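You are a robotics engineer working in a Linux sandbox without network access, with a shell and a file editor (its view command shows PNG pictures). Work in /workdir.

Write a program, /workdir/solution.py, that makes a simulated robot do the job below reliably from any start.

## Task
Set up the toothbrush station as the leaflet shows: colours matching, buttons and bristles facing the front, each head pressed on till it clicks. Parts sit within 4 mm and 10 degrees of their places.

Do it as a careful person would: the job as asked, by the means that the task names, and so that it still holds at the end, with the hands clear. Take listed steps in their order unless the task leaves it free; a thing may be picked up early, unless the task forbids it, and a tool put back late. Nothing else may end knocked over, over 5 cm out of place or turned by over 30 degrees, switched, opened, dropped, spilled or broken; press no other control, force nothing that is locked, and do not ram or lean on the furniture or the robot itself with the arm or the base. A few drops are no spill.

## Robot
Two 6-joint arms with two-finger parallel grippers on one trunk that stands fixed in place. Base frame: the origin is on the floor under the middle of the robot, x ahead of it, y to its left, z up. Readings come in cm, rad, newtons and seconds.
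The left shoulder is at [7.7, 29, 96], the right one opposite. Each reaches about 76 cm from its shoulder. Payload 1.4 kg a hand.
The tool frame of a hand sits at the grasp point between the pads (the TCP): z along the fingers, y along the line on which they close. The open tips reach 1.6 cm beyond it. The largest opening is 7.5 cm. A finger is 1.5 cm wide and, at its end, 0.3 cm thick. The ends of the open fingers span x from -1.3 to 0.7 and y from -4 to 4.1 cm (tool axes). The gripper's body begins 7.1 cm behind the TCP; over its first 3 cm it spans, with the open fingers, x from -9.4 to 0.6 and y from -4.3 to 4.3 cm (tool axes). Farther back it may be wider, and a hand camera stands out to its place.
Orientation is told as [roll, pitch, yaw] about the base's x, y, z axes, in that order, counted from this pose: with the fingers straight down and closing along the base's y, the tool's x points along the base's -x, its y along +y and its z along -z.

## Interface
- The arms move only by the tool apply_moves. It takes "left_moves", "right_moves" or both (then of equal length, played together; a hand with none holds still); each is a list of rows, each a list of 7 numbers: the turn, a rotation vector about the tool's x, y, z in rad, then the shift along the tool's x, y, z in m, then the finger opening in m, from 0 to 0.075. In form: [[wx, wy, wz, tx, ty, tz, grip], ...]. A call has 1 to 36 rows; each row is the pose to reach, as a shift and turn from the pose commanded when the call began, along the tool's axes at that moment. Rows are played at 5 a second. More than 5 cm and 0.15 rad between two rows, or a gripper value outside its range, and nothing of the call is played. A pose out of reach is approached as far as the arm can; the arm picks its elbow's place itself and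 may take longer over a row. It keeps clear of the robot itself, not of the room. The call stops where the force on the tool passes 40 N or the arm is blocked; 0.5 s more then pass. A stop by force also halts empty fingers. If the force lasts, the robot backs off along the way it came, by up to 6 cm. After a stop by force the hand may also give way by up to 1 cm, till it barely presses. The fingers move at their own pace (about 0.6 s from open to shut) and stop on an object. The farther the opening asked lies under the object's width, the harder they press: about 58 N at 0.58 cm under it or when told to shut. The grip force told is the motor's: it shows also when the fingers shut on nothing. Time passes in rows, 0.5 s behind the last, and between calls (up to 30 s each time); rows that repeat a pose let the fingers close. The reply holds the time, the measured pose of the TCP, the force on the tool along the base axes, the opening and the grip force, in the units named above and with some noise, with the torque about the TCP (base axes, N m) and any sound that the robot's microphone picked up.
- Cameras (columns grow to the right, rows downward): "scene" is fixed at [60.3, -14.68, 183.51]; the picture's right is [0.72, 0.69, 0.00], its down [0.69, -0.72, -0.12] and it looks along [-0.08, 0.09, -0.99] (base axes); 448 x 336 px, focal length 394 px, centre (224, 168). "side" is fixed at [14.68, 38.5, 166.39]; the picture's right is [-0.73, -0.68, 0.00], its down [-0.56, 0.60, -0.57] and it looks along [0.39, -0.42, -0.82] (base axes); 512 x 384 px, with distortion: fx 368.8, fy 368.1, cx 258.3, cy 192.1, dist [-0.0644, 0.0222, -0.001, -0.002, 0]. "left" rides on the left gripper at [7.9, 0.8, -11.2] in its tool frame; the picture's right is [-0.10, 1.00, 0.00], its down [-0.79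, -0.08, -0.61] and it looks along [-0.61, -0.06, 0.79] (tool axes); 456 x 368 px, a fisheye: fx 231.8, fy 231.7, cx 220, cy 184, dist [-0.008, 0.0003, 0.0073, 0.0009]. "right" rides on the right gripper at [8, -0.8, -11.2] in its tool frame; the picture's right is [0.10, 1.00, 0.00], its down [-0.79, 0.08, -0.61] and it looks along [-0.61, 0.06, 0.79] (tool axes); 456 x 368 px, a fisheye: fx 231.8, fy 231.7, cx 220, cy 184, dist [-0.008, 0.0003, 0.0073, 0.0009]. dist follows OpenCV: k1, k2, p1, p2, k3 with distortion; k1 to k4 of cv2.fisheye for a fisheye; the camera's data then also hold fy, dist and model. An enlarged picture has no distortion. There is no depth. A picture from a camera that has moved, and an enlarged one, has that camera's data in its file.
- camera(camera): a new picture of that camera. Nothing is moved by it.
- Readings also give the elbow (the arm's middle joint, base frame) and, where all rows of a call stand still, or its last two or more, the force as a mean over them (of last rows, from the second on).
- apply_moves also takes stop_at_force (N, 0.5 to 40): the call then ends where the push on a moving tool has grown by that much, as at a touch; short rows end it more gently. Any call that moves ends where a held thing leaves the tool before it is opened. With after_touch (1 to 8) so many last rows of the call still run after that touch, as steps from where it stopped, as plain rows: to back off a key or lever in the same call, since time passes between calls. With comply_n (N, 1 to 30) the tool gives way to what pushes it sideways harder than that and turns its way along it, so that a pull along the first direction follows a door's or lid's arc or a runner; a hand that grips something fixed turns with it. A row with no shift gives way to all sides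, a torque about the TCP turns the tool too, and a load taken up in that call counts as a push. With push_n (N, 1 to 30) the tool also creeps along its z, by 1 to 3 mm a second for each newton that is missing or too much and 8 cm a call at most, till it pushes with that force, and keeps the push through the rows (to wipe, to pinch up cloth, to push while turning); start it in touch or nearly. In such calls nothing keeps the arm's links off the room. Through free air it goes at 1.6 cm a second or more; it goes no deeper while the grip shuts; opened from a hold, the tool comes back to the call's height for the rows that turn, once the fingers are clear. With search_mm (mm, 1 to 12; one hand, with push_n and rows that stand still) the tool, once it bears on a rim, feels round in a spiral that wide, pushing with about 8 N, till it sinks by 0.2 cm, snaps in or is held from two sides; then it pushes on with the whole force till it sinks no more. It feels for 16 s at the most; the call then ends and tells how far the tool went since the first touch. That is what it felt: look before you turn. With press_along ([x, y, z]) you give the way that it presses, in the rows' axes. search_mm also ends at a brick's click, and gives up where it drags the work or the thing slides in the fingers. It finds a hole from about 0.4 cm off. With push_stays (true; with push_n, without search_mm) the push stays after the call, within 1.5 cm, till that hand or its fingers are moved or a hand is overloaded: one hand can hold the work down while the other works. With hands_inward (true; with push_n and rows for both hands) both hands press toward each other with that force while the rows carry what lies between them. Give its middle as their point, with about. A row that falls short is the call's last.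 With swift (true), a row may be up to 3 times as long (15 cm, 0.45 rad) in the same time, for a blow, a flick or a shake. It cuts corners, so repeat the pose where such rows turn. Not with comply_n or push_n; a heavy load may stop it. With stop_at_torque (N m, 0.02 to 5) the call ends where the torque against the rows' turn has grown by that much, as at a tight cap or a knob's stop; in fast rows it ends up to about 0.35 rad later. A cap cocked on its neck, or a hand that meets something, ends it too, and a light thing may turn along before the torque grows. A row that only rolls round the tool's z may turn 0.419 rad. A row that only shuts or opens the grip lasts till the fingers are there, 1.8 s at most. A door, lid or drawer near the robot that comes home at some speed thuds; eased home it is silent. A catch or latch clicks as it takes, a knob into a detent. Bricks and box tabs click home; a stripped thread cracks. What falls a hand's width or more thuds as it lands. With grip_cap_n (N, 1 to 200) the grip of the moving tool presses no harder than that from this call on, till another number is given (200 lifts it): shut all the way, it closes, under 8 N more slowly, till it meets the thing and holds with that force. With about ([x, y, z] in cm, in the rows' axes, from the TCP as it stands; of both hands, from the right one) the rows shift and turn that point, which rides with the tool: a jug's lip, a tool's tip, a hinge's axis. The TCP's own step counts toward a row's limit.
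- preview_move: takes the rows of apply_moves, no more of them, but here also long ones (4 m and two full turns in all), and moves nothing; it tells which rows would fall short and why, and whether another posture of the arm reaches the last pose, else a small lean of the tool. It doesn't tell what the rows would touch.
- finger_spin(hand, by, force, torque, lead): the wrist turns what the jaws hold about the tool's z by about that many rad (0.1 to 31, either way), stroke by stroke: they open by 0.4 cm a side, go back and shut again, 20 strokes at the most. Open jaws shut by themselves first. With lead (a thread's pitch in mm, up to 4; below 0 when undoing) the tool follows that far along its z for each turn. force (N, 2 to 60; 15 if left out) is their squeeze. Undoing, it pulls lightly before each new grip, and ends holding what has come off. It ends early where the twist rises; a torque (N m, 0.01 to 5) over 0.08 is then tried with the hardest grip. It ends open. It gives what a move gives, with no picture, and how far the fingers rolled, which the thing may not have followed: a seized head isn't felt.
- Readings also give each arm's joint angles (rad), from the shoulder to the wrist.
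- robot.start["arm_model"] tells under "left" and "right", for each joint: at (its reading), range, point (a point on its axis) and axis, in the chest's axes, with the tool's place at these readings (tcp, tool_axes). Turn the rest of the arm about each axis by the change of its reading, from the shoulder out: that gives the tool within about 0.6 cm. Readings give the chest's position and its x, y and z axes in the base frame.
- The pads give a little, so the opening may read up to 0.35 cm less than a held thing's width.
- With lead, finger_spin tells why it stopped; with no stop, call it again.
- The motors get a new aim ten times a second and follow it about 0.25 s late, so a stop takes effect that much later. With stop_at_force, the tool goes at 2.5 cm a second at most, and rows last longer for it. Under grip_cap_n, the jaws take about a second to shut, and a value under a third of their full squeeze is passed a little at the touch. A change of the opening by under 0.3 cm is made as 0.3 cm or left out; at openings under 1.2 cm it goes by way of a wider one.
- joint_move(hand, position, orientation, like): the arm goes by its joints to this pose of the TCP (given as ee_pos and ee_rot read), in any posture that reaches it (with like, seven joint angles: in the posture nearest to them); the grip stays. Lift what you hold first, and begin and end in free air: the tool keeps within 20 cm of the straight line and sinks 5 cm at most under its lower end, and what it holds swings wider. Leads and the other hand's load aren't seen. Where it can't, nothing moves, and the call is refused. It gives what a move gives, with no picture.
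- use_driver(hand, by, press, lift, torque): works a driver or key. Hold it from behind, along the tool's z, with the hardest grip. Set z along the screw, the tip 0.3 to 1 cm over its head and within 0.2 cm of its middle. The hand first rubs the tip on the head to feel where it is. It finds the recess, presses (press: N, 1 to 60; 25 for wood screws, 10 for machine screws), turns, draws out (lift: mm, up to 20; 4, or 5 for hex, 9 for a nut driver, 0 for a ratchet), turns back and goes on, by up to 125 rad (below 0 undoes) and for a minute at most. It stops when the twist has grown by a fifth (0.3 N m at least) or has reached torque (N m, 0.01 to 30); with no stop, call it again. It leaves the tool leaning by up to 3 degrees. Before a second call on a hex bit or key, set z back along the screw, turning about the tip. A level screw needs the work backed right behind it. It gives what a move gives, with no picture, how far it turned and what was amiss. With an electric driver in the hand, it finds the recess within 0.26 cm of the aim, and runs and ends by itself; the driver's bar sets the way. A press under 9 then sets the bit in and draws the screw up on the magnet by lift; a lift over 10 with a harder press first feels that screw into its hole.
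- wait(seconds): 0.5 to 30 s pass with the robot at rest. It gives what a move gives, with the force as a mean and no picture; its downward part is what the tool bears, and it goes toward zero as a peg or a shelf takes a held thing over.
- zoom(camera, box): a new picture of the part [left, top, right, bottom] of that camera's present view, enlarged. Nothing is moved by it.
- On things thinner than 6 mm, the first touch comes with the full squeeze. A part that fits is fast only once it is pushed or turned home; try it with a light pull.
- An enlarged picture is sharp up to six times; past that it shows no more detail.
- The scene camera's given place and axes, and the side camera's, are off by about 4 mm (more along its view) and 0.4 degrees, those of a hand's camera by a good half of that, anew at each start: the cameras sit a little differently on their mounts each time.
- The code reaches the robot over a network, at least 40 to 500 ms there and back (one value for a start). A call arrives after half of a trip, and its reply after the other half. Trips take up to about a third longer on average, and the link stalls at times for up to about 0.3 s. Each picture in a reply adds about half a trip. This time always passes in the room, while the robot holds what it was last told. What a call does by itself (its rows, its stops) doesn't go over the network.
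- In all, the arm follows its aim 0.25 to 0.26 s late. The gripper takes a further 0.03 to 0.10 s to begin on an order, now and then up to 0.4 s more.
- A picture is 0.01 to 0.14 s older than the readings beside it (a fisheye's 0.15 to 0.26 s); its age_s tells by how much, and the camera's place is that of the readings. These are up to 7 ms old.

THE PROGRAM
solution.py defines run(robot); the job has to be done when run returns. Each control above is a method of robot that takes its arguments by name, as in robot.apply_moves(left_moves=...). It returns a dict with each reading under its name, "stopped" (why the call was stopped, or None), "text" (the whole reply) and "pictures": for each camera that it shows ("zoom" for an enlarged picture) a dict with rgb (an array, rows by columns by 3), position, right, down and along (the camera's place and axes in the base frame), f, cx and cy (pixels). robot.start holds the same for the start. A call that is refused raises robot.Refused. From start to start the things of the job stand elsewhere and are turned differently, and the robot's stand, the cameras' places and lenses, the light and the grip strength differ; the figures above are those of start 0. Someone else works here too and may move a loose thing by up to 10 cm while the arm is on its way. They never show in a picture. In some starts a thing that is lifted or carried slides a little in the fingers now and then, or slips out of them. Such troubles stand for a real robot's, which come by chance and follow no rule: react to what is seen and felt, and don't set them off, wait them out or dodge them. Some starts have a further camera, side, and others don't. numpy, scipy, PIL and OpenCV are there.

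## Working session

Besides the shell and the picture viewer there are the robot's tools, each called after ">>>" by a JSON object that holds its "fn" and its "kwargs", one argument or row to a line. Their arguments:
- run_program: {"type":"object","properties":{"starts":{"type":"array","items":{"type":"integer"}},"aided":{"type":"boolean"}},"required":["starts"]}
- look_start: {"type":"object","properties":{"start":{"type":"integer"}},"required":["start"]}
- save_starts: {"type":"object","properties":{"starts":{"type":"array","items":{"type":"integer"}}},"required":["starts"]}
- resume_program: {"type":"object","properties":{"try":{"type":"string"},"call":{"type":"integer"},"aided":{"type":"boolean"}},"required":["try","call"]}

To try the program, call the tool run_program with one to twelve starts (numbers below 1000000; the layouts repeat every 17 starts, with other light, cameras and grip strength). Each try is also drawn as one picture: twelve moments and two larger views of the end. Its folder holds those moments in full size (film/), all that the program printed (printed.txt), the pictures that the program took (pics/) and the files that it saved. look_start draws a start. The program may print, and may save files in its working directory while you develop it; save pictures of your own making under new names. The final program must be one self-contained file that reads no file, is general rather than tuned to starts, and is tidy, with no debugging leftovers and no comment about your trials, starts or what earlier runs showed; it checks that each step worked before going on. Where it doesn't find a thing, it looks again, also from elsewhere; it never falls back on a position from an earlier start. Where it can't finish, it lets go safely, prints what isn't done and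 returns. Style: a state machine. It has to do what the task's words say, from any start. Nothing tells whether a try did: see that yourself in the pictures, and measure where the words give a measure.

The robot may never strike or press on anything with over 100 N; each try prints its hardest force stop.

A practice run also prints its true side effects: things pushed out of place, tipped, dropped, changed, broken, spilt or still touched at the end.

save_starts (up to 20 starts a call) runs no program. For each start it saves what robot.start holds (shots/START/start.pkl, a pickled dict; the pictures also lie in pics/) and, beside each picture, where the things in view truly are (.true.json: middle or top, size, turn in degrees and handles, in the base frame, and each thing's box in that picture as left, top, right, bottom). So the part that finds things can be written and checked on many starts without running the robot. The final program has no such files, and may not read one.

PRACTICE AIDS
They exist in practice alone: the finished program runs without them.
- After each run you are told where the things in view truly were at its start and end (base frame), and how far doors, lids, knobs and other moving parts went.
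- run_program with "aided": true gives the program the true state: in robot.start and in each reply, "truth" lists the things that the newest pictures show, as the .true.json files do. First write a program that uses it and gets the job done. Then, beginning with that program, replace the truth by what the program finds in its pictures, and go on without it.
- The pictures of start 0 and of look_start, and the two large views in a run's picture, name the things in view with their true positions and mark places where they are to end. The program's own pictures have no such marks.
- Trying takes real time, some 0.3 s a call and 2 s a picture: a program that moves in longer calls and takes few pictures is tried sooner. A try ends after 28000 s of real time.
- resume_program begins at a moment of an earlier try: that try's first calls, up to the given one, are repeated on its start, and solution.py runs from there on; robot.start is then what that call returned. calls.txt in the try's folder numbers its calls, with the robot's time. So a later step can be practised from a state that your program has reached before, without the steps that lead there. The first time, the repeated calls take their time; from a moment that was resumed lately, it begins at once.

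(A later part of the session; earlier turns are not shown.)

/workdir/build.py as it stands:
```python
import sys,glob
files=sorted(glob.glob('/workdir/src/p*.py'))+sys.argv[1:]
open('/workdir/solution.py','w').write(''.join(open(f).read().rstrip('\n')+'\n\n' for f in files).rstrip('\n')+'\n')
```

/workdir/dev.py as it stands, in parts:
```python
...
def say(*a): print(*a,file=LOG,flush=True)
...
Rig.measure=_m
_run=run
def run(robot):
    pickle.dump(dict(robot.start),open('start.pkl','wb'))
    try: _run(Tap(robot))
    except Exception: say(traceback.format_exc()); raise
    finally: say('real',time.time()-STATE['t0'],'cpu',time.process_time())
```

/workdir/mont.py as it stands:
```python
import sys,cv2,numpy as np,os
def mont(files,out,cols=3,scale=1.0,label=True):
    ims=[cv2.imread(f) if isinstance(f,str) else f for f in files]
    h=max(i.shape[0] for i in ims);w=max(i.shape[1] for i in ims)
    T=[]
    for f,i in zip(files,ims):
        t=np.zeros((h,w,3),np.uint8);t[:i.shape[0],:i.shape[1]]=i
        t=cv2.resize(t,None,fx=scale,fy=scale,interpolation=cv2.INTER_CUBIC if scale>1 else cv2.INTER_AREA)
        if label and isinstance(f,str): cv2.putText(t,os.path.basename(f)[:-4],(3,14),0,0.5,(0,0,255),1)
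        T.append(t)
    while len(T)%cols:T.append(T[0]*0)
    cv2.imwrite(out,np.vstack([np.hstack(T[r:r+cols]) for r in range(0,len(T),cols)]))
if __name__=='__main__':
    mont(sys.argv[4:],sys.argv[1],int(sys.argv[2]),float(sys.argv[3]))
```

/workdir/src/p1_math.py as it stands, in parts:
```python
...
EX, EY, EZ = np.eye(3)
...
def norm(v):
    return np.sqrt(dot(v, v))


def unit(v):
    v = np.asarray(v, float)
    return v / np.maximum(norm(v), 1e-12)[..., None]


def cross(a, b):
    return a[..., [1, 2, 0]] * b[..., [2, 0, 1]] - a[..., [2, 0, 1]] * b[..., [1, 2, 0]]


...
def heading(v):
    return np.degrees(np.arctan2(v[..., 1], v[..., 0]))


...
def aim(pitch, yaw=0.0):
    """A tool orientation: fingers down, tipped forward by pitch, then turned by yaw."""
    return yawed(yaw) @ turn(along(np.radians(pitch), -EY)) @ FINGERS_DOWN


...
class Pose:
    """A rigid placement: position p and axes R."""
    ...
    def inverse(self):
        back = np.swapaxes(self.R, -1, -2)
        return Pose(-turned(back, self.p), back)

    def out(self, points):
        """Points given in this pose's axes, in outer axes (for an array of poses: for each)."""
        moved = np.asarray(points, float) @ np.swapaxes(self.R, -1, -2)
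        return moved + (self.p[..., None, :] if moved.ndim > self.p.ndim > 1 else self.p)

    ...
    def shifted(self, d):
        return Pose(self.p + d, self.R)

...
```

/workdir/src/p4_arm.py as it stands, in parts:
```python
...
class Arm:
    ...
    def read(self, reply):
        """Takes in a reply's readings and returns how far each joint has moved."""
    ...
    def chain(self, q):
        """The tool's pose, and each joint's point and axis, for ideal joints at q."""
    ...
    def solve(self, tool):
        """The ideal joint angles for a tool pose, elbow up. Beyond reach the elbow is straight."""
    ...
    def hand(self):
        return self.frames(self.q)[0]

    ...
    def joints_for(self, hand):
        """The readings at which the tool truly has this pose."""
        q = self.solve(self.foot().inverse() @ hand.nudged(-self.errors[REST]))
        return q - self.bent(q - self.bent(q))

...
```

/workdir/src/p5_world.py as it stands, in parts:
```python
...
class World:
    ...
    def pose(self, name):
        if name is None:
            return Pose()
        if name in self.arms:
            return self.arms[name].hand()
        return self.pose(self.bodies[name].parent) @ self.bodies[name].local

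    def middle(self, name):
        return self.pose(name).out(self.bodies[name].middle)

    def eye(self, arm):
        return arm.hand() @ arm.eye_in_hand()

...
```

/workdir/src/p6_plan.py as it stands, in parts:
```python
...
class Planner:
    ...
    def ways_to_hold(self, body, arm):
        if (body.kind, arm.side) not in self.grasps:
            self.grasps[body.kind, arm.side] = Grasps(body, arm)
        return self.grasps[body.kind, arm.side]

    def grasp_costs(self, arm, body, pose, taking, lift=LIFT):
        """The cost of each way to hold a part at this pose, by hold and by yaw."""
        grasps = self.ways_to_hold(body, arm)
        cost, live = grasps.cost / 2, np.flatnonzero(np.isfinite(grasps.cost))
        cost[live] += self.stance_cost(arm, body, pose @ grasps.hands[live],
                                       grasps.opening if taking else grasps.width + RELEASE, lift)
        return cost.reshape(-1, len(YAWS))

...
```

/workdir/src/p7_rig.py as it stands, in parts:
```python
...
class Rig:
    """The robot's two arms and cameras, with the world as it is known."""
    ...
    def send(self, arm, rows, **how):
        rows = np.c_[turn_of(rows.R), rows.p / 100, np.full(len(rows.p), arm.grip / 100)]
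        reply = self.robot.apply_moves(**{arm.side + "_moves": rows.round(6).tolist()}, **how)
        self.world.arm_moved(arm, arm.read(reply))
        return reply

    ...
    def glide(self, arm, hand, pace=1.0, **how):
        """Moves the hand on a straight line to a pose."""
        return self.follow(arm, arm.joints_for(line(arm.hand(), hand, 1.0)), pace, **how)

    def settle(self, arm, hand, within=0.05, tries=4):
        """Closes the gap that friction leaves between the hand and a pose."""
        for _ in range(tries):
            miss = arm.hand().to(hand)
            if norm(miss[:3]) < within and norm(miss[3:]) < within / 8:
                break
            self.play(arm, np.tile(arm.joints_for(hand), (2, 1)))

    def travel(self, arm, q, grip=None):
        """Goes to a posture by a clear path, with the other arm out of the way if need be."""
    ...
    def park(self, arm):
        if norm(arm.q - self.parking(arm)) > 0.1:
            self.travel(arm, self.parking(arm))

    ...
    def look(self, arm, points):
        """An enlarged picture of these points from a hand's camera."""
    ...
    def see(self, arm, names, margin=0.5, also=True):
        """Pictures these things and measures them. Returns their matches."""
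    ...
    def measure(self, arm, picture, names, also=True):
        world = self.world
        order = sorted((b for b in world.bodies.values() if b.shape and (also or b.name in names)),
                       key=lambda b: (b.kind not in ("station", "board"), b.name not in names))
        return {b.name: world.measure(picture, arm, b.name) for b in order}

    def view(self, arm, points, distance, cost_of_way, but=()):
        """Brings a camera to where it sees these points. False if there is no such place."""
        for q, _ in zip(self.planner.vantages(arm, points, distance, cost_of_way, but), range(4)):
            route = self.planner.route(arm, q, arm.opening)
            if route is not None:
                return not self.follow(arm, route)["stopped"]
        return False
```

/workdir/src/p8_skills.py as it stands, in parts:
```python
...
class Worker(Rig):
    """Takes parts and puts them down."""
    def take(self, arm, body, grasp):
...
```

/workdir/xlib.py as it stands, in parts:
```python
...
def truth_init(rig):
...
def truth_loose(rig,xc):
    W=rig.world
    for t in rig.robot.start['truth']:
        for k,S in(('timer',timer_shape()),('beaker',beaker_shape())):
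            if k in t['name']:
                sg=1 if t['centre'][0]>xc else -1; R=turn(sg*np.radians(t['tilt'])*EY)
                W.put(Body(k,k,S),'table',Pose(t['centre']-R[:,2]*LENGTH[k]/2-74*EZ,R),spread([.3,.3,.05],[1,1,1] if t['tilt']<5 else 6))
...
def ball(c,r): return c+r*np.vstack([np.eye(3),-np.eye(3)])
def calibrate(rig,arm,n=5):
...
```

```bash
cd /workdir && sed -n '/===== yellow ring/,/===== timer/p' runs/012_start9/log.txt | cut -c1-330; tail -1 runs/012_start9/log.txt
```

```text
===== yellow ring right s0.5 p55 y0 None
  #54 t107 l n20 d48.80 g3.80  [ 27.96  41.9  105.04] F [ 0.2 -0.8 -0.4] op 3.81 0.0  
  #55 t112 r n19 d10.01 g4.10  [ 43.53 -19.02  80.  ] F [0.8 0.7 1. ] op 4.1 0.1  
v022 #56 r f979 hand 0.16 0.20 board:0.72/1/18 *yellow_ring:0.90/1/63 teal_ring:0.73/2/64 pink_ring:0.97/2/32 yellow ri d[ 0.55 -0.54  0.33]
  #57 t114 r n4 d1.20 g4.10  [ 44.61 -18.91  79.77] F [-0.6  0.2  1.5] op 4.1 0.1  
  #58 t116 r n6 d3.52 g4.10 {'stop_at_force': 12} [ 47.68 -18.81  77.95] F [-1.  -0.2 -0.1] op 4.1 0.0  
v023 #59 r f1279 hand 0.03 0.04 *yellow_ring:0.59/1/32 teal_ring:0.44/4/63 pink_ring:0.85/1/26 yellow ri d[-0.12 -0.04  0.05]
  #60 t118 r n2 d0.49 g4.10  [ 47.54 -18.89  77.8 ] F [-1.  -0.6 -0.7] op 4.1 0.0  
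  #61 t121 r n2 d0.00 g0.00 {'grip_cap_n': 7} [ 47.53 -18.96  77.78] F [ 0.7  0.  -0.3] op 2.05 8.5  
  #62 t123 r n7 d3.23 g0.00  [ 47.56 -18.95  80.88] F [-0.7  0.6 -0.9] op 2.05 8.4  
v024 #63 r f1633 hand 0.05 0.08 *yellow_ring:0.82/2/39 pink_ring:0.81/1/36 yellow ri d[0.54 0.46 0.69]
in hand [0.08 0.01 0.13] [0.41 0.28 0.01]
yaw 100 0.004141608620445928
  #64 t129 r n24 d22.48 g0.00  [47.23 -1.54 94.64] F [1.  0.8 0.4] op 2.05 8.2  
  #65 t130 r n1 d0.49 g0.00  [47.35 -1.12 94.4 ] F [ 2.8 -0.3 -0.6] op 2.05 8.3  
  #66 t136 l n22 d42.71 g3.80  [ 47.66   4.13 102.4 ] F [-3.6  0.2 -0.6] op 3.81 0.1  
watch True [ 2.23 18.99 11.22]
v025 #67 r f778 hand 0.19 0.28 *yellow_handle:0.96/2/78 *yellow_ring:0.98/1/41 yellow ri d[-1.04 -0.88 -0.29] yellow ha d[0.1  0.4  0.01]
v026 #68 l f1127 hand 0.29 0.22 station:1.00/0/26 board:0.79/2/29 *yellow_handle:0.74/1/81 *yellow_ring:0.95/4/22 teal_ring:0.93/3/30 pink_ring:0.93/4/14 head_0:1.00/1/20 head_1:1.00/2/21 head_2:0.94/3/51 beaker:0.72/4/61 yellow ri d[ 1.01 -5.1   0.38] yellow ha d[ 0.06 -0.02 -0.01]
miss [ 1.58 -2.52 37.79] doubt 0.79 tilt [ 0.   -0.02  1.  ]
  #69 t139 r n4 d1.25 g0.00  [47.21 -0.41 93.97] F [ 0.6 -0.3  1. ] op 2.05 8.3  
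  #70 t140 r n2 d0.37 g0.00  [47.29 -0.49 94.02] F [-1.8 -1.4 -0.3] op 2.05 8.7  
  #71 t141 r n2 d0.41 g0.00  [47.38 -0.54 93.89] F [0.6 0.4 0.2] op 2.05 7.7  
v027 #72 r f772 hand 0.06 0.07 *yellow_handle:0.91/1/79 *yellow_ring:0.87/1/38 yellow ri d[-0.13  0.53  0.67] yellow ha d[ 0.    0.   -0.01]
v028 #73 l f1126 hand 0.04 0.02 station:1.00/1/29 board:0.97/1/29 *yellow_handle:0.72/1/69 *yellow_ring:0.91/2/23 teal_ring:1.00/1/30 pink_ring:1.00/1/16 head_2:0.91/2/46 beaker:0.75/2/48 yellow ri d[-0.1   0.06 -0.06] yellow ha d[-0.02  0.13 -0.04]
miss [ 0.09  1.5  31.35] doubt 0.56 tilt [ 0. -0.  1.]
TRUTH [('e ring', [42.0, -19.5, 76.5], -90.0, 0), ('e ring', [54.0, -19.5, 76.5], -90.0, 0), ('e ring', [47.7, -0.7, 93.2], 9.0, 1)]
  #74 t144 r n2 d0.29 g0.00  [47.32 -0.68 93.78] F [ 2.7 -0.1  0.3] op 2.05 8.7  
  #75 t145 r n2 d0.10 g0.00  [47.32 -0.68 93.78] F [1.7 1.1 0.4] op 2.05 8.3  
  #76 t146 r n2 d0.39 g0.00  [47.46 -0.53 93.86] F [-2.3 -0.1 -1.2] op 2.05 8.5  
miss [ 0.95  1.25 31.31]
  #77 t150 r n14 d3.35 g0.00 {'stop_at_force': 8} [47.51 -0.03 91.28] F [ 0.9 -0.6  6.5] op 2.05 8.2  
v029 #78 r f770 hand 0.15 0.17 *yellow_handle:0.74/5/57 *yellow_ring:0.57/4/21 yellow ri d[-0.89  0.78  2.  ] yellow ha d[ 0.01  0.07 -0.01]
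v030 #79 l f1140 hand 0.02 0.01 station:1.00/1/17 board:1.00/1/22 *yellow_handle:0.38/1/24 *yellow_ring:0.26/0/19 pink_ring:1.00/1/14 head_2:0.96/1/27 beaker:0.65/1/48 yellow ri d[-0.04  0.04 -0.01] yellow ha d[-0.02  0.05 -0.01]
miss [0.81 7.89 7.28] doubt 0.70 tilt [-0.01 -0.06  1.  ]
TRUTH [('e ring', [42.0, -19.5, 76.5], -90.0, 0), ('e ring', [54.0, -19.5, 76.5], -90.0, 0), ('e ring', [47.8, 0.0, 90.9], 9.0, 6)]
  #80 t153 r n2 d0.00 g3.30 {'grip_cap_n': 200} [47.61 -0.45 90.54] F [-0.4 -0.2  1. ] op 3.36 0.0  
  #81 t155 r n7 d4.77 g3.30  [48.2  -4.4  92.84] F [-1.4 -0.1 -0.8] op 3.36 0.0  
v031 #82 r f997 hand 0.09 0.09 *yellow_handle:0.80/2/64 *yellow_ring:0.53/2/59 yellow ri d[-1.05 -2.87  0.44] yellow ha d[ 0.   -0.01 -0.01]
v032 #83 l f1140 hand 0.05 0.06 station:1.00/1/27 board:0.96/1/28 *yellow_handle:0.62/1/50 *yellow_ring:0.61/1/56 teal_ring:1.00/1/30 pink_ring:1.00/1/15 head_0:0.89/4/65 head_1:0.90/3/71 head_2:0.92/1/38 beaker:0.65/2/51 yellow ri d[-0.32  1.05 -0.13] yellow ha d[ 0.03  0.12 -0.02]
miss [-0.07  0.15  0.05] doubt 0.56 tilt [ 0.   -0.01  1.  ]
TRUTH [('e ring', [42.0, -19.5, 76.5], -90.0, 0), ('e ring', [54.0, -19.5, 76.5], -90.0, 0), ('e ring', [47.7, -1.0, 90.1], 13.0, 0)]
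  #84 t158 r n6 d2.96 g3.30  [48.16 -4.32 95.74] F [-0.6 -0.1 -1.4] op 3.36 0.1  
===== head 1 right s2.0 p30 y0 None
  #85 t165 l n22 d42.87 g3.80  [ 28.18  42.08 105.28] F [1.2 1.  1.3] op 3.81 0.1  
  #86 t171 r n23 d24.73 g3.64  [ 46.14 -24.71  82.64] F [0.1 0.  0.8] op 3.65 0.1  
v033 #87 r f656 hand 0.18 0.35 board:1.00/1/12 *head_1:0.80/3/132 pink_ring:1.00/1/21 head_0:0.56/2/124 head_2:0.86/2/85 head 1 d[-0.04  0.08 -0.1 ]
  #88 t173 r n4 d1.43 g3.64  [ 46.28 -25.59  81.42] F [-1.2  0.5  0.9] op 3.65 0.0  
  #89 t175 r n6 d3.50 g3.64 {'stop_at_force': 12} [ 47.94 -25.76  78.35] F [-2.9 -0.8  0.1] op 3.65 0.1  
v034 #90 r f613 hand 0.05 0.10 *head_1:0.42/2/132 pink_ring:1.00/1/15 head_0:0.59/2/125 head_2:0.84/3/43 head 1 d[-0.   -0.05 -0.02]
  #91 t177 r n2 d0.53 g3.64  [ 47.89 -25.84  78.33] F [-1.7 -1.1  0.4] op 3.65 0.1  
  #92 t178 r n2 d0.24 g3.64  [ 48.05 -25.66  78.52] F [-1.1 -0.4  0.3] op 3.65 0.0  
  #93 t181 r n2 d0.00 g0.00 {'grip_cap_n': 50} [ 47.9  -25.65  78.43] F [0.7 0.8 3.5] op 1.31 50.6  
  #94 t183 r n7 d3.37 g0.00  [ 47.84 -25.65  81.57] F [ 0.4 -0.5 -0.8] op 1.31 50.2  
v035 #95 r f685 hand 0.13 0.15 board:0.77/1/13 *head_1:0.47/2/58 head_0:0.92/3/26 timer:0.79/1/19 head 1 d[-0.03 -1.07  0.48]
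in hand [0.07 0.   0.  ] [ 0.01 -0.24 -0.06]
yaw 0 3.427852947573901e-05
  #96 t188 r n17 d29.99 g0.00  [47.16 -0.04 97.02] F [2.3 3.  0.2] op 1.31 50.2  
  #97 t193 l n21 d35.09 g3.80  [ 45.39  12.   103.2 ] F [ 0.2  0.4 -0.5] op 3.81 0.0  
watch True [-2.96 27.14  9.7 ]
v036 #98 r f601 hand 0.15 0.13 *yellow_handle:0.92/2/36 *head_1:0.54/4/71 yellow_ring:0.60/1/43 head 1 d[-6.4  -0.64 -1.16] yellow ha d[0.04 0.12 0.01]
v037 #99 l f1004 hand 0.09 0.23 board:1.00/1/35 *yellow_handle:1.00/1/30 *head_1:0.03/1/29 yellow_ring:0.67/2/39 head_0:0.91/2/57 head_2:0.90/1/42 timer:1.00/2/17 beaker:0.91/2/23 head 1 d[-0.03  0.07  0.01] yellow ha d[ 0.    0.07 -0.05]
miss [-8.94  1.54 28.35] doubt 1.02 tilt [0.09 0.01 1.  ]
  #100 t197 r n9 d0.75 g0.00  [47.87 -0.31 96.81] F [ 2.1 -0.2 -0.1] op 1.31 50.3  
  #101 t198 r n2 d0.45 g0.00  [47.83 -0.11 96.45] F [-0.7 -0.7 -0.9] op 1.31 50.2  
  #102 t199 r n2 d0.55 g0.00  [47.72 -0.31 96.47] F [ 0.1 -0.9 -0.5] op 1.31 50.3  
v038 #103 r f603 hand 0.05 0.04 *yellow_handle:0.91/1/22 *head_1:0.66/2/65 yellow_ring:0.72/1/40 head 1 d[0.37 0.07 0.58] yellow ha d[ 0. -0. -0.]
v039 #104 l f1067 hand 0.03 0.04 board:1.00/1/38 *yellow_handle:0.91/1/34 *head_1:0.16/1/32 yellow_ring:0.63/1/43 head_0:0.91/2/65 head_2:0.98/1/48 beaker:0.86/1/22 head 1 d[-0.06  0.01 -0.02] yellow ha d[0.   0.01 0.02]
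miss [-0.67 -1.71 22.13] doubt 0.88 tilt [-0.    0.01  1.  ]
TRUTH [('h head', [53.8, -26.0, 78.9], -80.0, 0), ('h head', [47.7, -1.1, 96.4], -89.0, 6), ('h head', [41.8, -26.0, 78.9], -86.0, 0)]
  #105 t202 r n2 d0.65 g0.00  [47.86 -0.2  96.57] F [ 1.3  0.6 -0.3] op 1.31 50.2  
  #106 t203 r n2 d0.39 g0.00  [47.8  -0.12 96.64] F [-0.5 -1.4 -1.5] op 1.31 49.8  
  #107 t204 r n2 d0.33 g0.00  [47.8  -0.31 96.56] F [-1.  -0.7 -0.8] op 1.31 49.7  
miss [-0.24 -1.46 22.89]
  #108 t207 r n10 d2.17 g0.00 {'stop_at_force': 8} [48.67 -0.01 96.41] F [-3.2 -0.8 -0.6] op 1.31 50.0 STOP stopped in row 7 (right hand): the force on the tool changed by as much as  
v040 #109 r f554 hand 0.35 0.43 *yellow_handle:0.63/4/27 *head_1:0.44/2/66 yellow_ring:0.79/4/33 head 1 d[1.48 0.81 2.21] yellow ha d[-0.01 -0.    0.  ]
v041 #110 l f1066 hand 0.03 0.06 board:0.97/2/39 *yellow_handle:0.95/6/37 *head_1:0.18/2/34 yellow_ring:0.40/7/43 head_0:0.86/2/66 head_2:0.94/2/49 timer:0.92/1/12 beaker:0.91/2/22 head 1 d[-0.01 -0.01 -0.03] yellow ha d[-0.05 -0.02 -0.01]
miss [11.41  2.85 22.5 ] doubt 0.78 tilt [-0.06 -0.02  1.  ]
TRUTH [('h head', [53.8, -26.0, 78.9], -80.0, 0), ('h head', [48.6, -0.7, 96.3], -90.0, 9), ('h head', [41.8, -26.0, 78.9], -86.0, 0)]
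  #111 t214 r n25 d0.00 g0.00 {'push_n': 25, 'press_along': [0.6197173885557398, -0.02839988345261688, 0.7843110383907217]} [49.23  0.47 88.95] F [ 0.3 -0.4  3.4] op 1.31 50.2  
t: 214.0
left_ee_pos: [45.37, 11.97, 103.15]
left_ee_rot: [0.082, -0.968, -1.526]
left_force: [-0.3, 0.2, -0.3]
left_mean force: [-0.06, 0.03, -0.07]
left_torque: [-0.03, -0.02, -0.03]
left_opening: 3.81
left_grasp_force: 0.1
left_joint angles: [0.183, 0.3, 0.0, 1.445, 0.956, 0.672, -1.087]
left_elbow: [15.69, 28.2, 121.2]
right_ee_pos: [49.23, 0.47, 88.95]
right_ee_rot: [0.105, -0.723, -0.177]
right_force: [0.3, -0.4, 3.4]
right_mean force: [-0.37, -0.27, 4.91]
right_torque: [-0.02, 0.08, 0.0]
right_opening: 1.31
right_grasp_force: 50.2
right_joint angles: [0.705, 0.651, 0.0, 1.424, 0.476, 2.026, 0.7]
right_elbow: [19.71, -18.29, 116.99]
right joints allow a turn about the tool's z of: [1.222, -0.873]
chest position: [-0.0, 0.02, 95.98]
chest axes: [[1.0, 0.0, 0.0], [0.0, 1.0, 0.0], [0.0, 0.0, 1.0]]
v042 #112 r f408 hand 0.00 0.00 *yellow_handle:0.03/1/39 *head_1:0.25/0/20 yellow_ring:0.00/0/13 head 1 d[0. 0. 0.] yellow ha d[0. 0. 0.]
v043 #113 l f887 hand 0.05 0.02 station:0.86/2/29 board:0.95/2/20 *yellow_handle:0.00/0/22 *head_1:0.00/0/0 teal_ring:1.00/1/21 head_0:0.89/2/55 timer:0.83/3/42 beaker:0.88/1/26 head 1 d[-0.09 -0.01 -0.04] yellow ha d[-0.08 -0.04 -0.03]
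miss [ 17.06   6.24 -53.18] doubt 1.47 tilt [-0.07 -0.03  1.  ]
TRUTH [('h head', [53.8, -26.0, 78.9], -80.0, 0), ('h head', [49.2, -0.4, 88.9], -90.0, 10), ('h head', [41.8, -26.0, 78.9], -86.0, 0)]
  #114 t217 r n2 d0.00 g2.64 {'grip_cap_n': 200} [48.95  0.23 88.41] F [-1.8 -1.4 -0.2] op 2.62 0.0  
  #115 t219 r n7 d4.47 g2.64  [45.68  0.08 91.26] F [1.  0.9 0.1] op 2.62 0.1  
v044 #116 r f576 hand 0.09 0.07 *yellow_handle:0.88/1/78 *head_1:0.33/4/55 yellow_ring:0.53/1/40 head 1 d[ 0.09 -0.34 -0.39] yellow ha d[-0.    0.07  0.  ]
v045 #117 l f882 hand 0.01 0.03 station:1.00/2/31 board:1.00/2/37 *yellow_handle:0.54/0/13 *head_1:0.39/4/62 teal_ring:1.00/1/21 pink_ring:1.00/1/16 head_0:0.97/3/31 head_2:0.88/3/41 timer:0.83/2/42 head 1 d[-0.03  0.   -0.01] yellow ha d[-0.03  0.   -0.01]
miss [ 13.63   2.62 -58.72] doubt 2.68 tilt [-0.05 -0.01  1.  ]
TRUTH [('h head', [53.8, -26.0, 78.9], -80.0, 0), ('h head', [54.3, 0.0, 77.5], -86.0, 120), ('h head', [41.8, -26.0, 78.9], -86.0, 0)]
  #118 t222 r n6 d2.68 g2.64  [45.65 -0.25 93.94] F [-0.7 -0.9 -2. ] op 2.62 0.1  
===== timer right s6.0 p45 y-50 None
real 203.4780821800232 cpu 34.949577166
```

```bash
cd /workdir && R=runs/012_start9; python3 mont.py tmp/m.png 4 0.62 $R/v0{23,27,28,29,30,32,34,35,38,39,40,41}.jpg
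```

```text
(no output)
```

View /workdir/tmp/m.png

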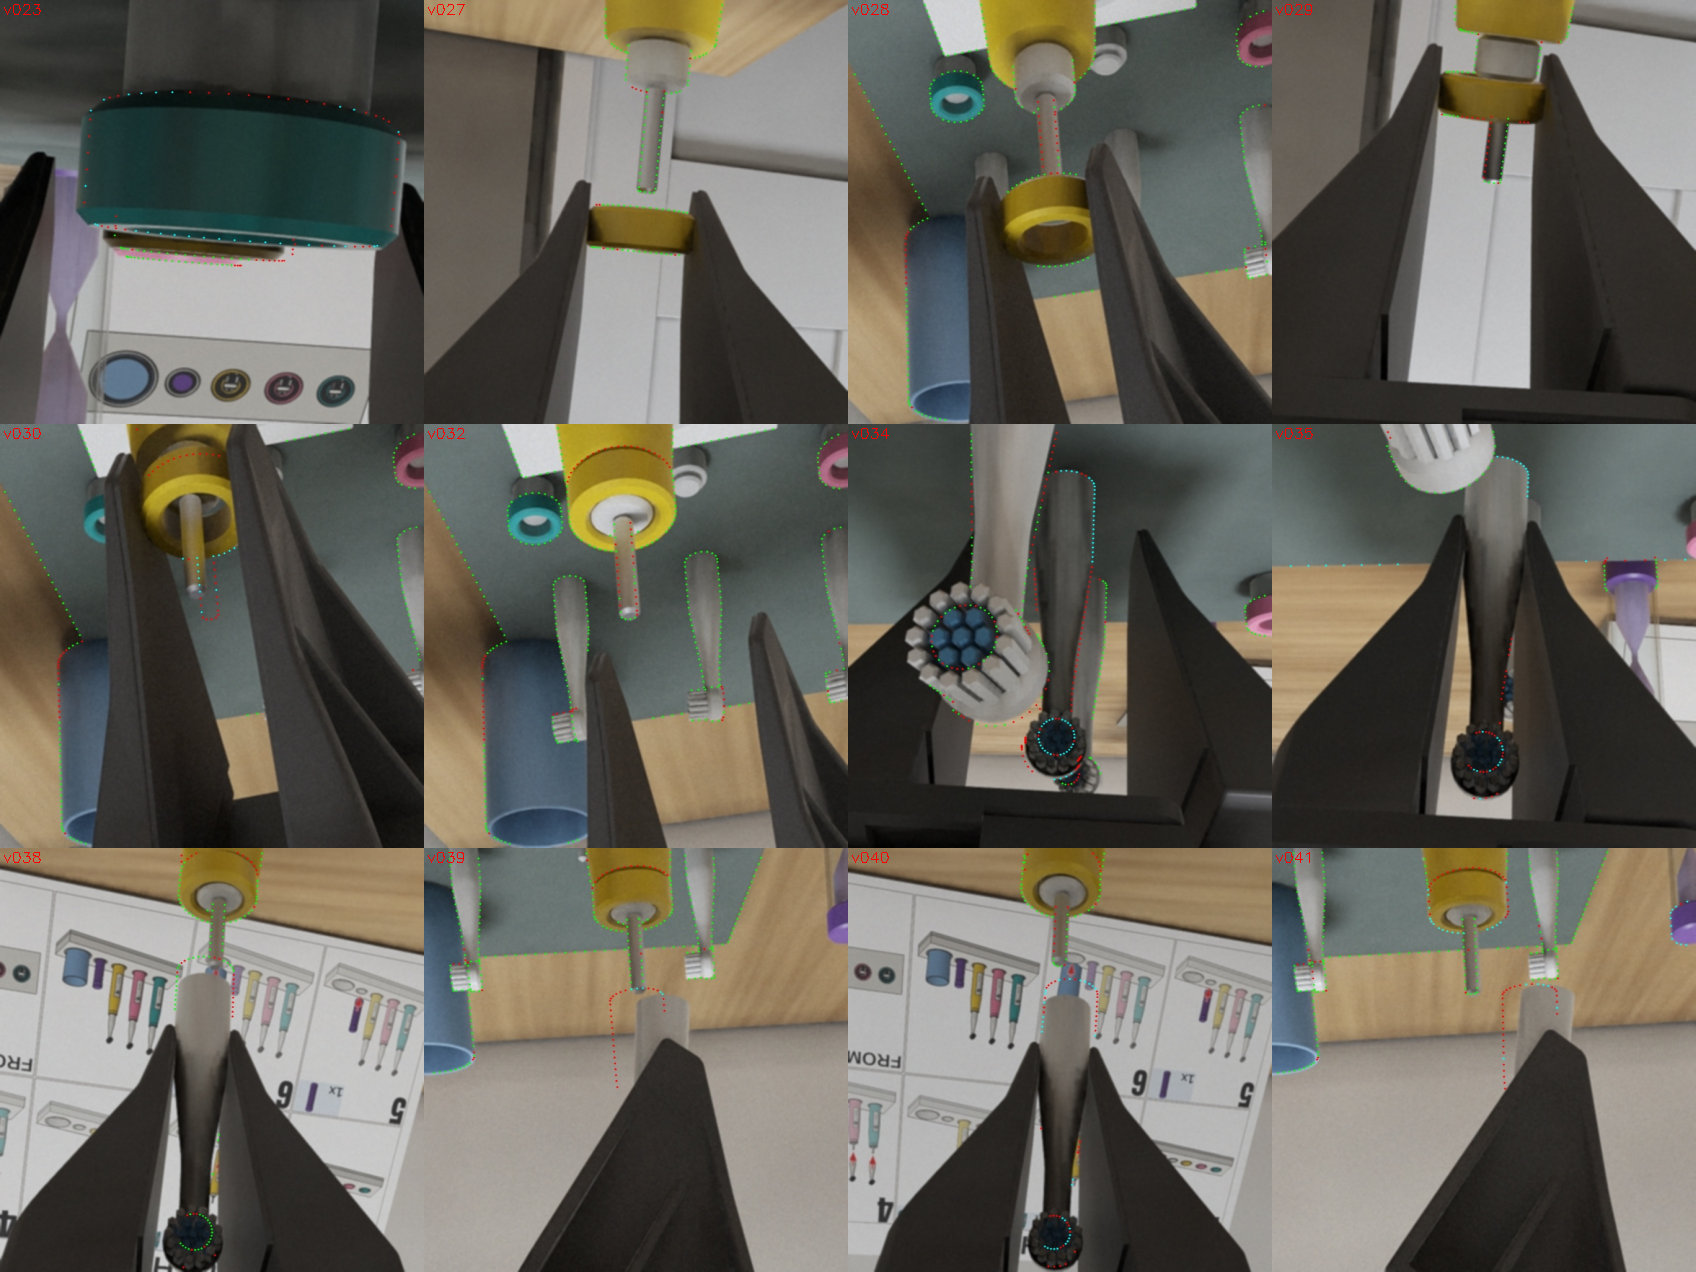

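```bash
cd /workdir
python3 - <<'EOF'
s=open('/workdir/dev.py').read()
s=s.replace("_run=run\n","""_send=Rig.send; FORCES=[]
def _s(self,arm,rows,**how):
    cmd=arm.solve(arm.chain(arm.told)[0]@rows[-1]); r=_send(self,arm,rows,**how); h=arm.side
    FORCES.append((STATE['call'],h,cmd,arm.q.copy(),r[h+'_force'],r.get(h+'_mean force'),r[h+'_torque'],r['stopped'])); return r
Rig.send=_s
_run=run
""")
s=s.replace("finally: say(","finally: pickle.dump(FORCES,open('forces.pkl','wb')); say(")
open('/workdir/dev.py','w').write(s)
EOF
cat > x4.py <<'EOF'
def run(robot):
    w=Worker(robot); W=w.world; P=w.planner; L,R=w.arms['left'],w.arms['right']
    xc,yc=truth_init(w); truth_loose(w,xc)
    w.park(R); calibrate(w,L,4); w.park(L); calibrate(w,R,5)
    def close(arm,pt,r,d,way,names,wide=None):
        way=unit(way); ok=w.view(arm,ball(pt,r/4),d,lambda v:8*norm(v-way),list(W.bodies))
        say('close',ok,names,W.eye(arm).p-pt)
        if wide: w.measure(arm,w.look(arm,ball(pt,wide)),names)
        w.measure(arm,w.look(arm,ball(pt,r)),names)
    b=W.bodies['head 0']; T=lambda z: W.pose('head 0').out(z*EZ)
    close(R,T(3.6),4,13,[1,0,-.2],['head 0'],9)
    close(R,T(3.6),4,13,[0,1,-.1],['head 0'],9); w.measure(R,w.look(R,ball(T(6.4),1.5)),['head 0'])
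    close(R,T(6.4),1.5,14,[-.4,0,-1],['head 0'],6)
    close(R,W.middle('teal ring'),1.5,11,[1,.2,-.7],['teal ring'],6)
    close(R,W.middle('timer'),5,13,[1,0,-.3],['timer'])
    close(R,W.middle('beaker'),5,15,[.5,-.3,-.7],['beaker'])
    H=W.pose('yellow handle')
    close(L,H.out(14.5*EZ),2,13,[0,0,-1],['yellow handle'],9)
    close(L,H.out(5*EZ),5,13,[0,-1,-.3],['yellow handle']); w.park(L)
    home=W.pose('head 0')
    c=P.grasp_costs(R,b,home,True); g=P.ways_to_hold(b,R).hands; c=c.ravel()+np.abs(g.R[:,2,0]-np.sin(np.radians(-40)))*0+abs(heading(g.R[:,:,1])-90)/30+abs(g.R[:,2,2]+np.cos(np.radians(40)))*5
    G=g[c.argmin()]; w.take(R,b,G); H0=R.hand()
    w.measure(R,w.look(R,ball(home.out(1*EZ),2)),['head 0'])
    w.travel(R,R.joints_for(Pose([38,-8,104],aim(70,20))))
    close(L,T(0),1.5,13,[0,-1,.6],['head 0'],6)
    close(L,T(1),3,13,[0,-1,0],['head 0'])
    w.park(L); w.travel(R,R.joints_for(Pose([38,-20,86],aim(40,0)))); w.see(R,['head 0'],1)
    # press the foot on the table
    up=Pose([36,-20,74.6]); w.glide(R,up@b.local.inverse()); w.settle(R,up@b.local.inverse())
    w.glide(R,up.shifted(-.7*EZ)@b.local.inverse(),.2,free=False); q=R.q.copy(); KP=np.array([80,80,80,20,20,20.])
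    for F in (2,4,6,9,12,15,12,6,0):
        tool,pts,ax=R.chain(q); J=cross(ax,W.pose('head 0').p-pts)/100
        aims=np.linspace(R.told,q+J@(-F*EZ)/KP,4)[[1,2,3,3,3]]
        w.send(R,R.chain(R.told)[0].inverse()@R.chain(aims)[0]); R.told=aims[-1]; say(F,np.degrees(R.told-q),np.degrees(R.q-q))
        if F in(6,15): w.measure(R,w.look(R,ball(W.pose('station').p,20)),['station','board'])
EOF
python3 build.py xlib.py x4.py dev.py
```

```text
(no output)
```

>>> {"fn": "run_program", "kwargs": {
  "starts": [9],
  "aided": true
}}

```text
start 9: the program ran to its end; ended at 153 s after 81 calls; force stops 1, the hardest at 42 N; side effects: brush head is still touched; picture: runs/013_start9/film.png
truly, at the start (base frame, cm): toothbrush handle middle [48.0, 26.4, 77.0], turned -90.0 degrees; name ring middle [42.0, -19.5, 76.5], turned -90.0 degrees; toothbrush handle middle [48.0, 20.2, 77.0], turned -90.0 degrees; name ring middle [54.0, -19.5, 76.5], turned -90.0 degrees; toothbrush handle middle [48.0, 32.6, 77.0], turned -90.0 degrees; name ring middle [48.0, -19.5, 76.5], turned -90.0 degrees; sand timer middle [60.3, -21.7, 78.3], turned -4.0 degrees; rinsing beaker middle [38.6, -32.1, 79.6], turned 14.0 degrees; brush head middle [53.8, -26.0, 78.9], turned -80.0 degrees; brush head middle [47.8, -26.0, 78.9], turned -98.0 degrees; brush head middle [41.8, -26.0, 78.9], turned -86.0 degrees; toothbrush station middle [47.0, -1.0, 76.7], turned -90.0 degrees; toothbrush board middle [48.0, -1.0, 75.4], turned -90.0 degrees
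truly, at the end (base frame, cm): toothbrush handle middle [48.0, 26.4, 77.0], turned -90.0 degrees; name ring middle [42.0, -19.5, 76.5], turned -90.0 degrees; toothbrush handle middle [48.0, 20.2, 77.0], turned -90.0 degrees; name ring middle [54.0, -19.5, 76.5], turned -90.0 degrees; toothbrush handle middle [48.0, 32.6, 77.0], turned -90.0 degrees; name ring middle [48.0, -19.5, 76.5], turned -90.0 degrees; sand timer middle [60.3, -21.7, 78.3], turned -4.0 degrees; rinsing beaker middle [38.6, -32.1, 79.6], turned 14.0 degrees; brush head middle [53.8, -26.0, 78.9], turned -80.0 degrees; brush head middle [47.8, -26.0, 78.9], turned -98.0 degrees; brush head middle [36.6, -19.7, 78.7], turned -87.0 degrees; toothbrush station middle [47.0, -1.0, 76.7], turned -90.0 degrees; toothbrush board middle [48.0, -1.0, 75.4], turned -90.0 degrees; bathroom door middle [0.0, 66.9, 99.9], turned to 0.0 degrees (shut 0.0, open 100.0); toothbrush leaflet middle [78.9, -3.5, 87.3], turned -101.0 degrees
truly, parts that move: bathroom door turns from 0 (shut) to 100 (open) degrees: 0 at the start, 0 to 0 on the way, 0 at the end
```

```bash
cd /workdir && R=runs/013_start9; grep -E '^close' $R/log.txt | cut -c1-100; tail -32 $R/log.txt | cut -c1-200; ls $R/v*.jpg | wc -l; python3 mont.py tmp/m.png 5 0.5 $R/v0{10,11,12,13,14,15,16,17,18,19,20,21,22,23,24,28,29,30,31,32}.jpg
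```

```text
close True ['head 0'] [-12.22   0.34   3.98]
close True ['head 0'] [ -1.13 -16.19   5.78]
close True ['head 0'] [ 5.72 -0.06 12.61]
close True ['teal ring'] [-11.72  -2.57   7.45]
close True ['timer'] [-9.94 -0.1   3.71]
close True ['beaker'] [-9.38  6.85 15.33]
close True ['yellow handle'] [ 0.03  0.93 16.94]
close True ['yellow handle'] [-0.93 12.29  3.83]
close True ['head 0'] [-1.33 20.21 -8.17]
close True ['head 0'] [-6.21 20.67  2.77]
v030 #60 l f1169 hand 0.00 0.00 *head_0:0.37/3/43 head 0 d[0. 0. 0.]
  #61 t119 l n17 d41.85 g7.50  [ 27.76  41.93 105.09] F [-0.2  0.1 -2.1] op 7.49 0.0  
  #62 t122 r n12 d22.88 g0.00  [ 38.12 -19.46  86.33] F [-0.8 -0.4  0. ] op 1.31 49.4  
v031 #63 r f646 hand 0.15 0.18 station:1.00/2/30 board:0.77/1/13 *head_0:0.71/1/77 yellow_ring:1.00/2/16 pink_ring:1.00/0/14 head_1:0.85/1/72 head_2:0.84/1/68 head 0 d[0.44 0.84 1.32]
  #64 t127 r n20 d9.14 g0.00  [ 35.94 -19.81  77.41] F [-1.4 -1.4  1. ] op 1.31 49.0  
  #65 t129 r n2 d0.53 g0.00  [ 36.01 -19.57  77.39] F [-1.3 -1.1  0.8] op 1.31 49.1  
  #66 t130 r n2 d0.44 g0.00  [ 35.96 -19.61  77.4 ] F [-1.7  0.2  0.7] op 1.31 50.0  
  #67 t131 r n2 d0.55 g0.00  [ 36.27 -19.56  77.34] F [0.7 0.7 0.4] op 1.31 49.5  
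  #68 t132 r n2 d0.65 g0.00  [ 36.03 -19.61  77.36] F [ 1.2  0.2 -0.8] op 1.31 48.8  
  #69 t134 r n6 d1.08 g0.00  [ 36.14 -19.65  76.86] F [ 1.7 -0.2  7.4] op 1.31 49.5  
  #70 t136 r n5 d0.36 g0.00  [ 36.11 -19.65  76.83] F [0.4 0.4 7.6] op 1.31 49.8  
2 [ 0.    0.43  0.22 -0.17  0.03  0.01] [ 0.01  0.23 -0.27  0.35  0.    0.02]
  #71 t138 r n5 d0.37 g0.00  [ 36.06 -19.69  76.75] F [ 0.9 -0.6 15. ] op 1.31 49.1  
4 [ 0.    0.85  0.44 -0.35  0.07  0.01] [-0.07  0.32 -0.16  0.23 -0.1  -0.06]
  #72 t140 r n5 d0.36 g0.00  [ 35.9  -19.63  76.66] F [ 3.  -0.8 20.4] op 1.31 49.7  
6 [ 0.    1.27  0.66 -0.54  0.1   0.02] [ 0.13  0.44 -0.05  0.26 -0.08 -0.08]
v032 #73 r f223 hand 0.20 0.31 *station:0.99/3/87 *board:0.92/1/13 pink_handle:0.85/1/20 head_0:0.73/1/26 
  #74 t142 r n5 d0.55 g0.00  [ 35.63 -19.75  76.44] F [ 3.1 -0.3 28. ] op 1.31 49.6  
9 [ 0.    1.91  0.99 -0.81  0.15  0.03] [ 0.01  0.55  0.51 -0.09 -0.21 -0.09]
  #75 t144 r n5 d0.50 g0.00  [ 35.44 -19.73  76.21] F [ 5.4 -1.  32.5] op 1.31 49.5  
12 [ 0.    2.52  1.3  -1.18  0.18  0.05] [ 0.09  1.02  0.48 -0.02 -0.29 -0.  ]
  #76 t146 r n5 d0.49 g0.00  [ 35.91 -19.59  76.71] F [ 3.3 -1.3 19.1] op 1.31 49.9 STOP stopped in row 4 (right hand): the force on the tool passed its limit at 42 {'stops so far': '1, the hardest at
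15 [ 0.    3.13  1.6  -1.56  0.26  0.06] [-0.06  0.3   0.04  0.16 -0.58 -0.11]
v033 #77 r f214 hand 0.09 0.13 *station:1.00/2/83 *board:0.86/2/14 pink_handle:0.80/1/20 head_0:0.80/1/25 
  #78 t148 r n5 d0.45 g0.00  [ 35.92 -19.56  76.8 ] F [ 3.   0.3 10. ] op 1.31 49.2  {'stops so far': '1, the hardest at 42 N'}
12 [ 0.    2.54  1.32 -1.1   0.2   0.04] [ 0.    0.07  0.14  0.14 -0.51  0.01]
  #79 t150 r n5 d1.09 g0.00  [ 36.18 -19.42  77.11] F [-0.3 -0.6 -1.6] op 1.31 49.6  {'stops so far': '1, the hardest at 42 N'}
6 [ 0.    1.27  0.66 -0.54  0.1   0.02] [ 0.13 -0.09 -0.57  0.77 -0.48 -0.1 ]
v034 #80 r f209 hand 0.25 0.46 *station:1.00/6/82 *board:0.91/3/22 pink_handle:0.86/1/21 head_0:0.72/1/25 
  #81 t152 r n5 d1.10 g0.00  [ 36.89 -19.23  78.06] F [-0.8 -0.7 -1.2] op 1.31 49.3  {'stops so far': '1, the hardest at 42 N'}
0 [0. 0. 0. 0. 0. 0.] [ 0.04 -1.4  -1.36  1.36 -0.56 -0.11]
real 81.14311218261719 cpu 12.567968308
34
```

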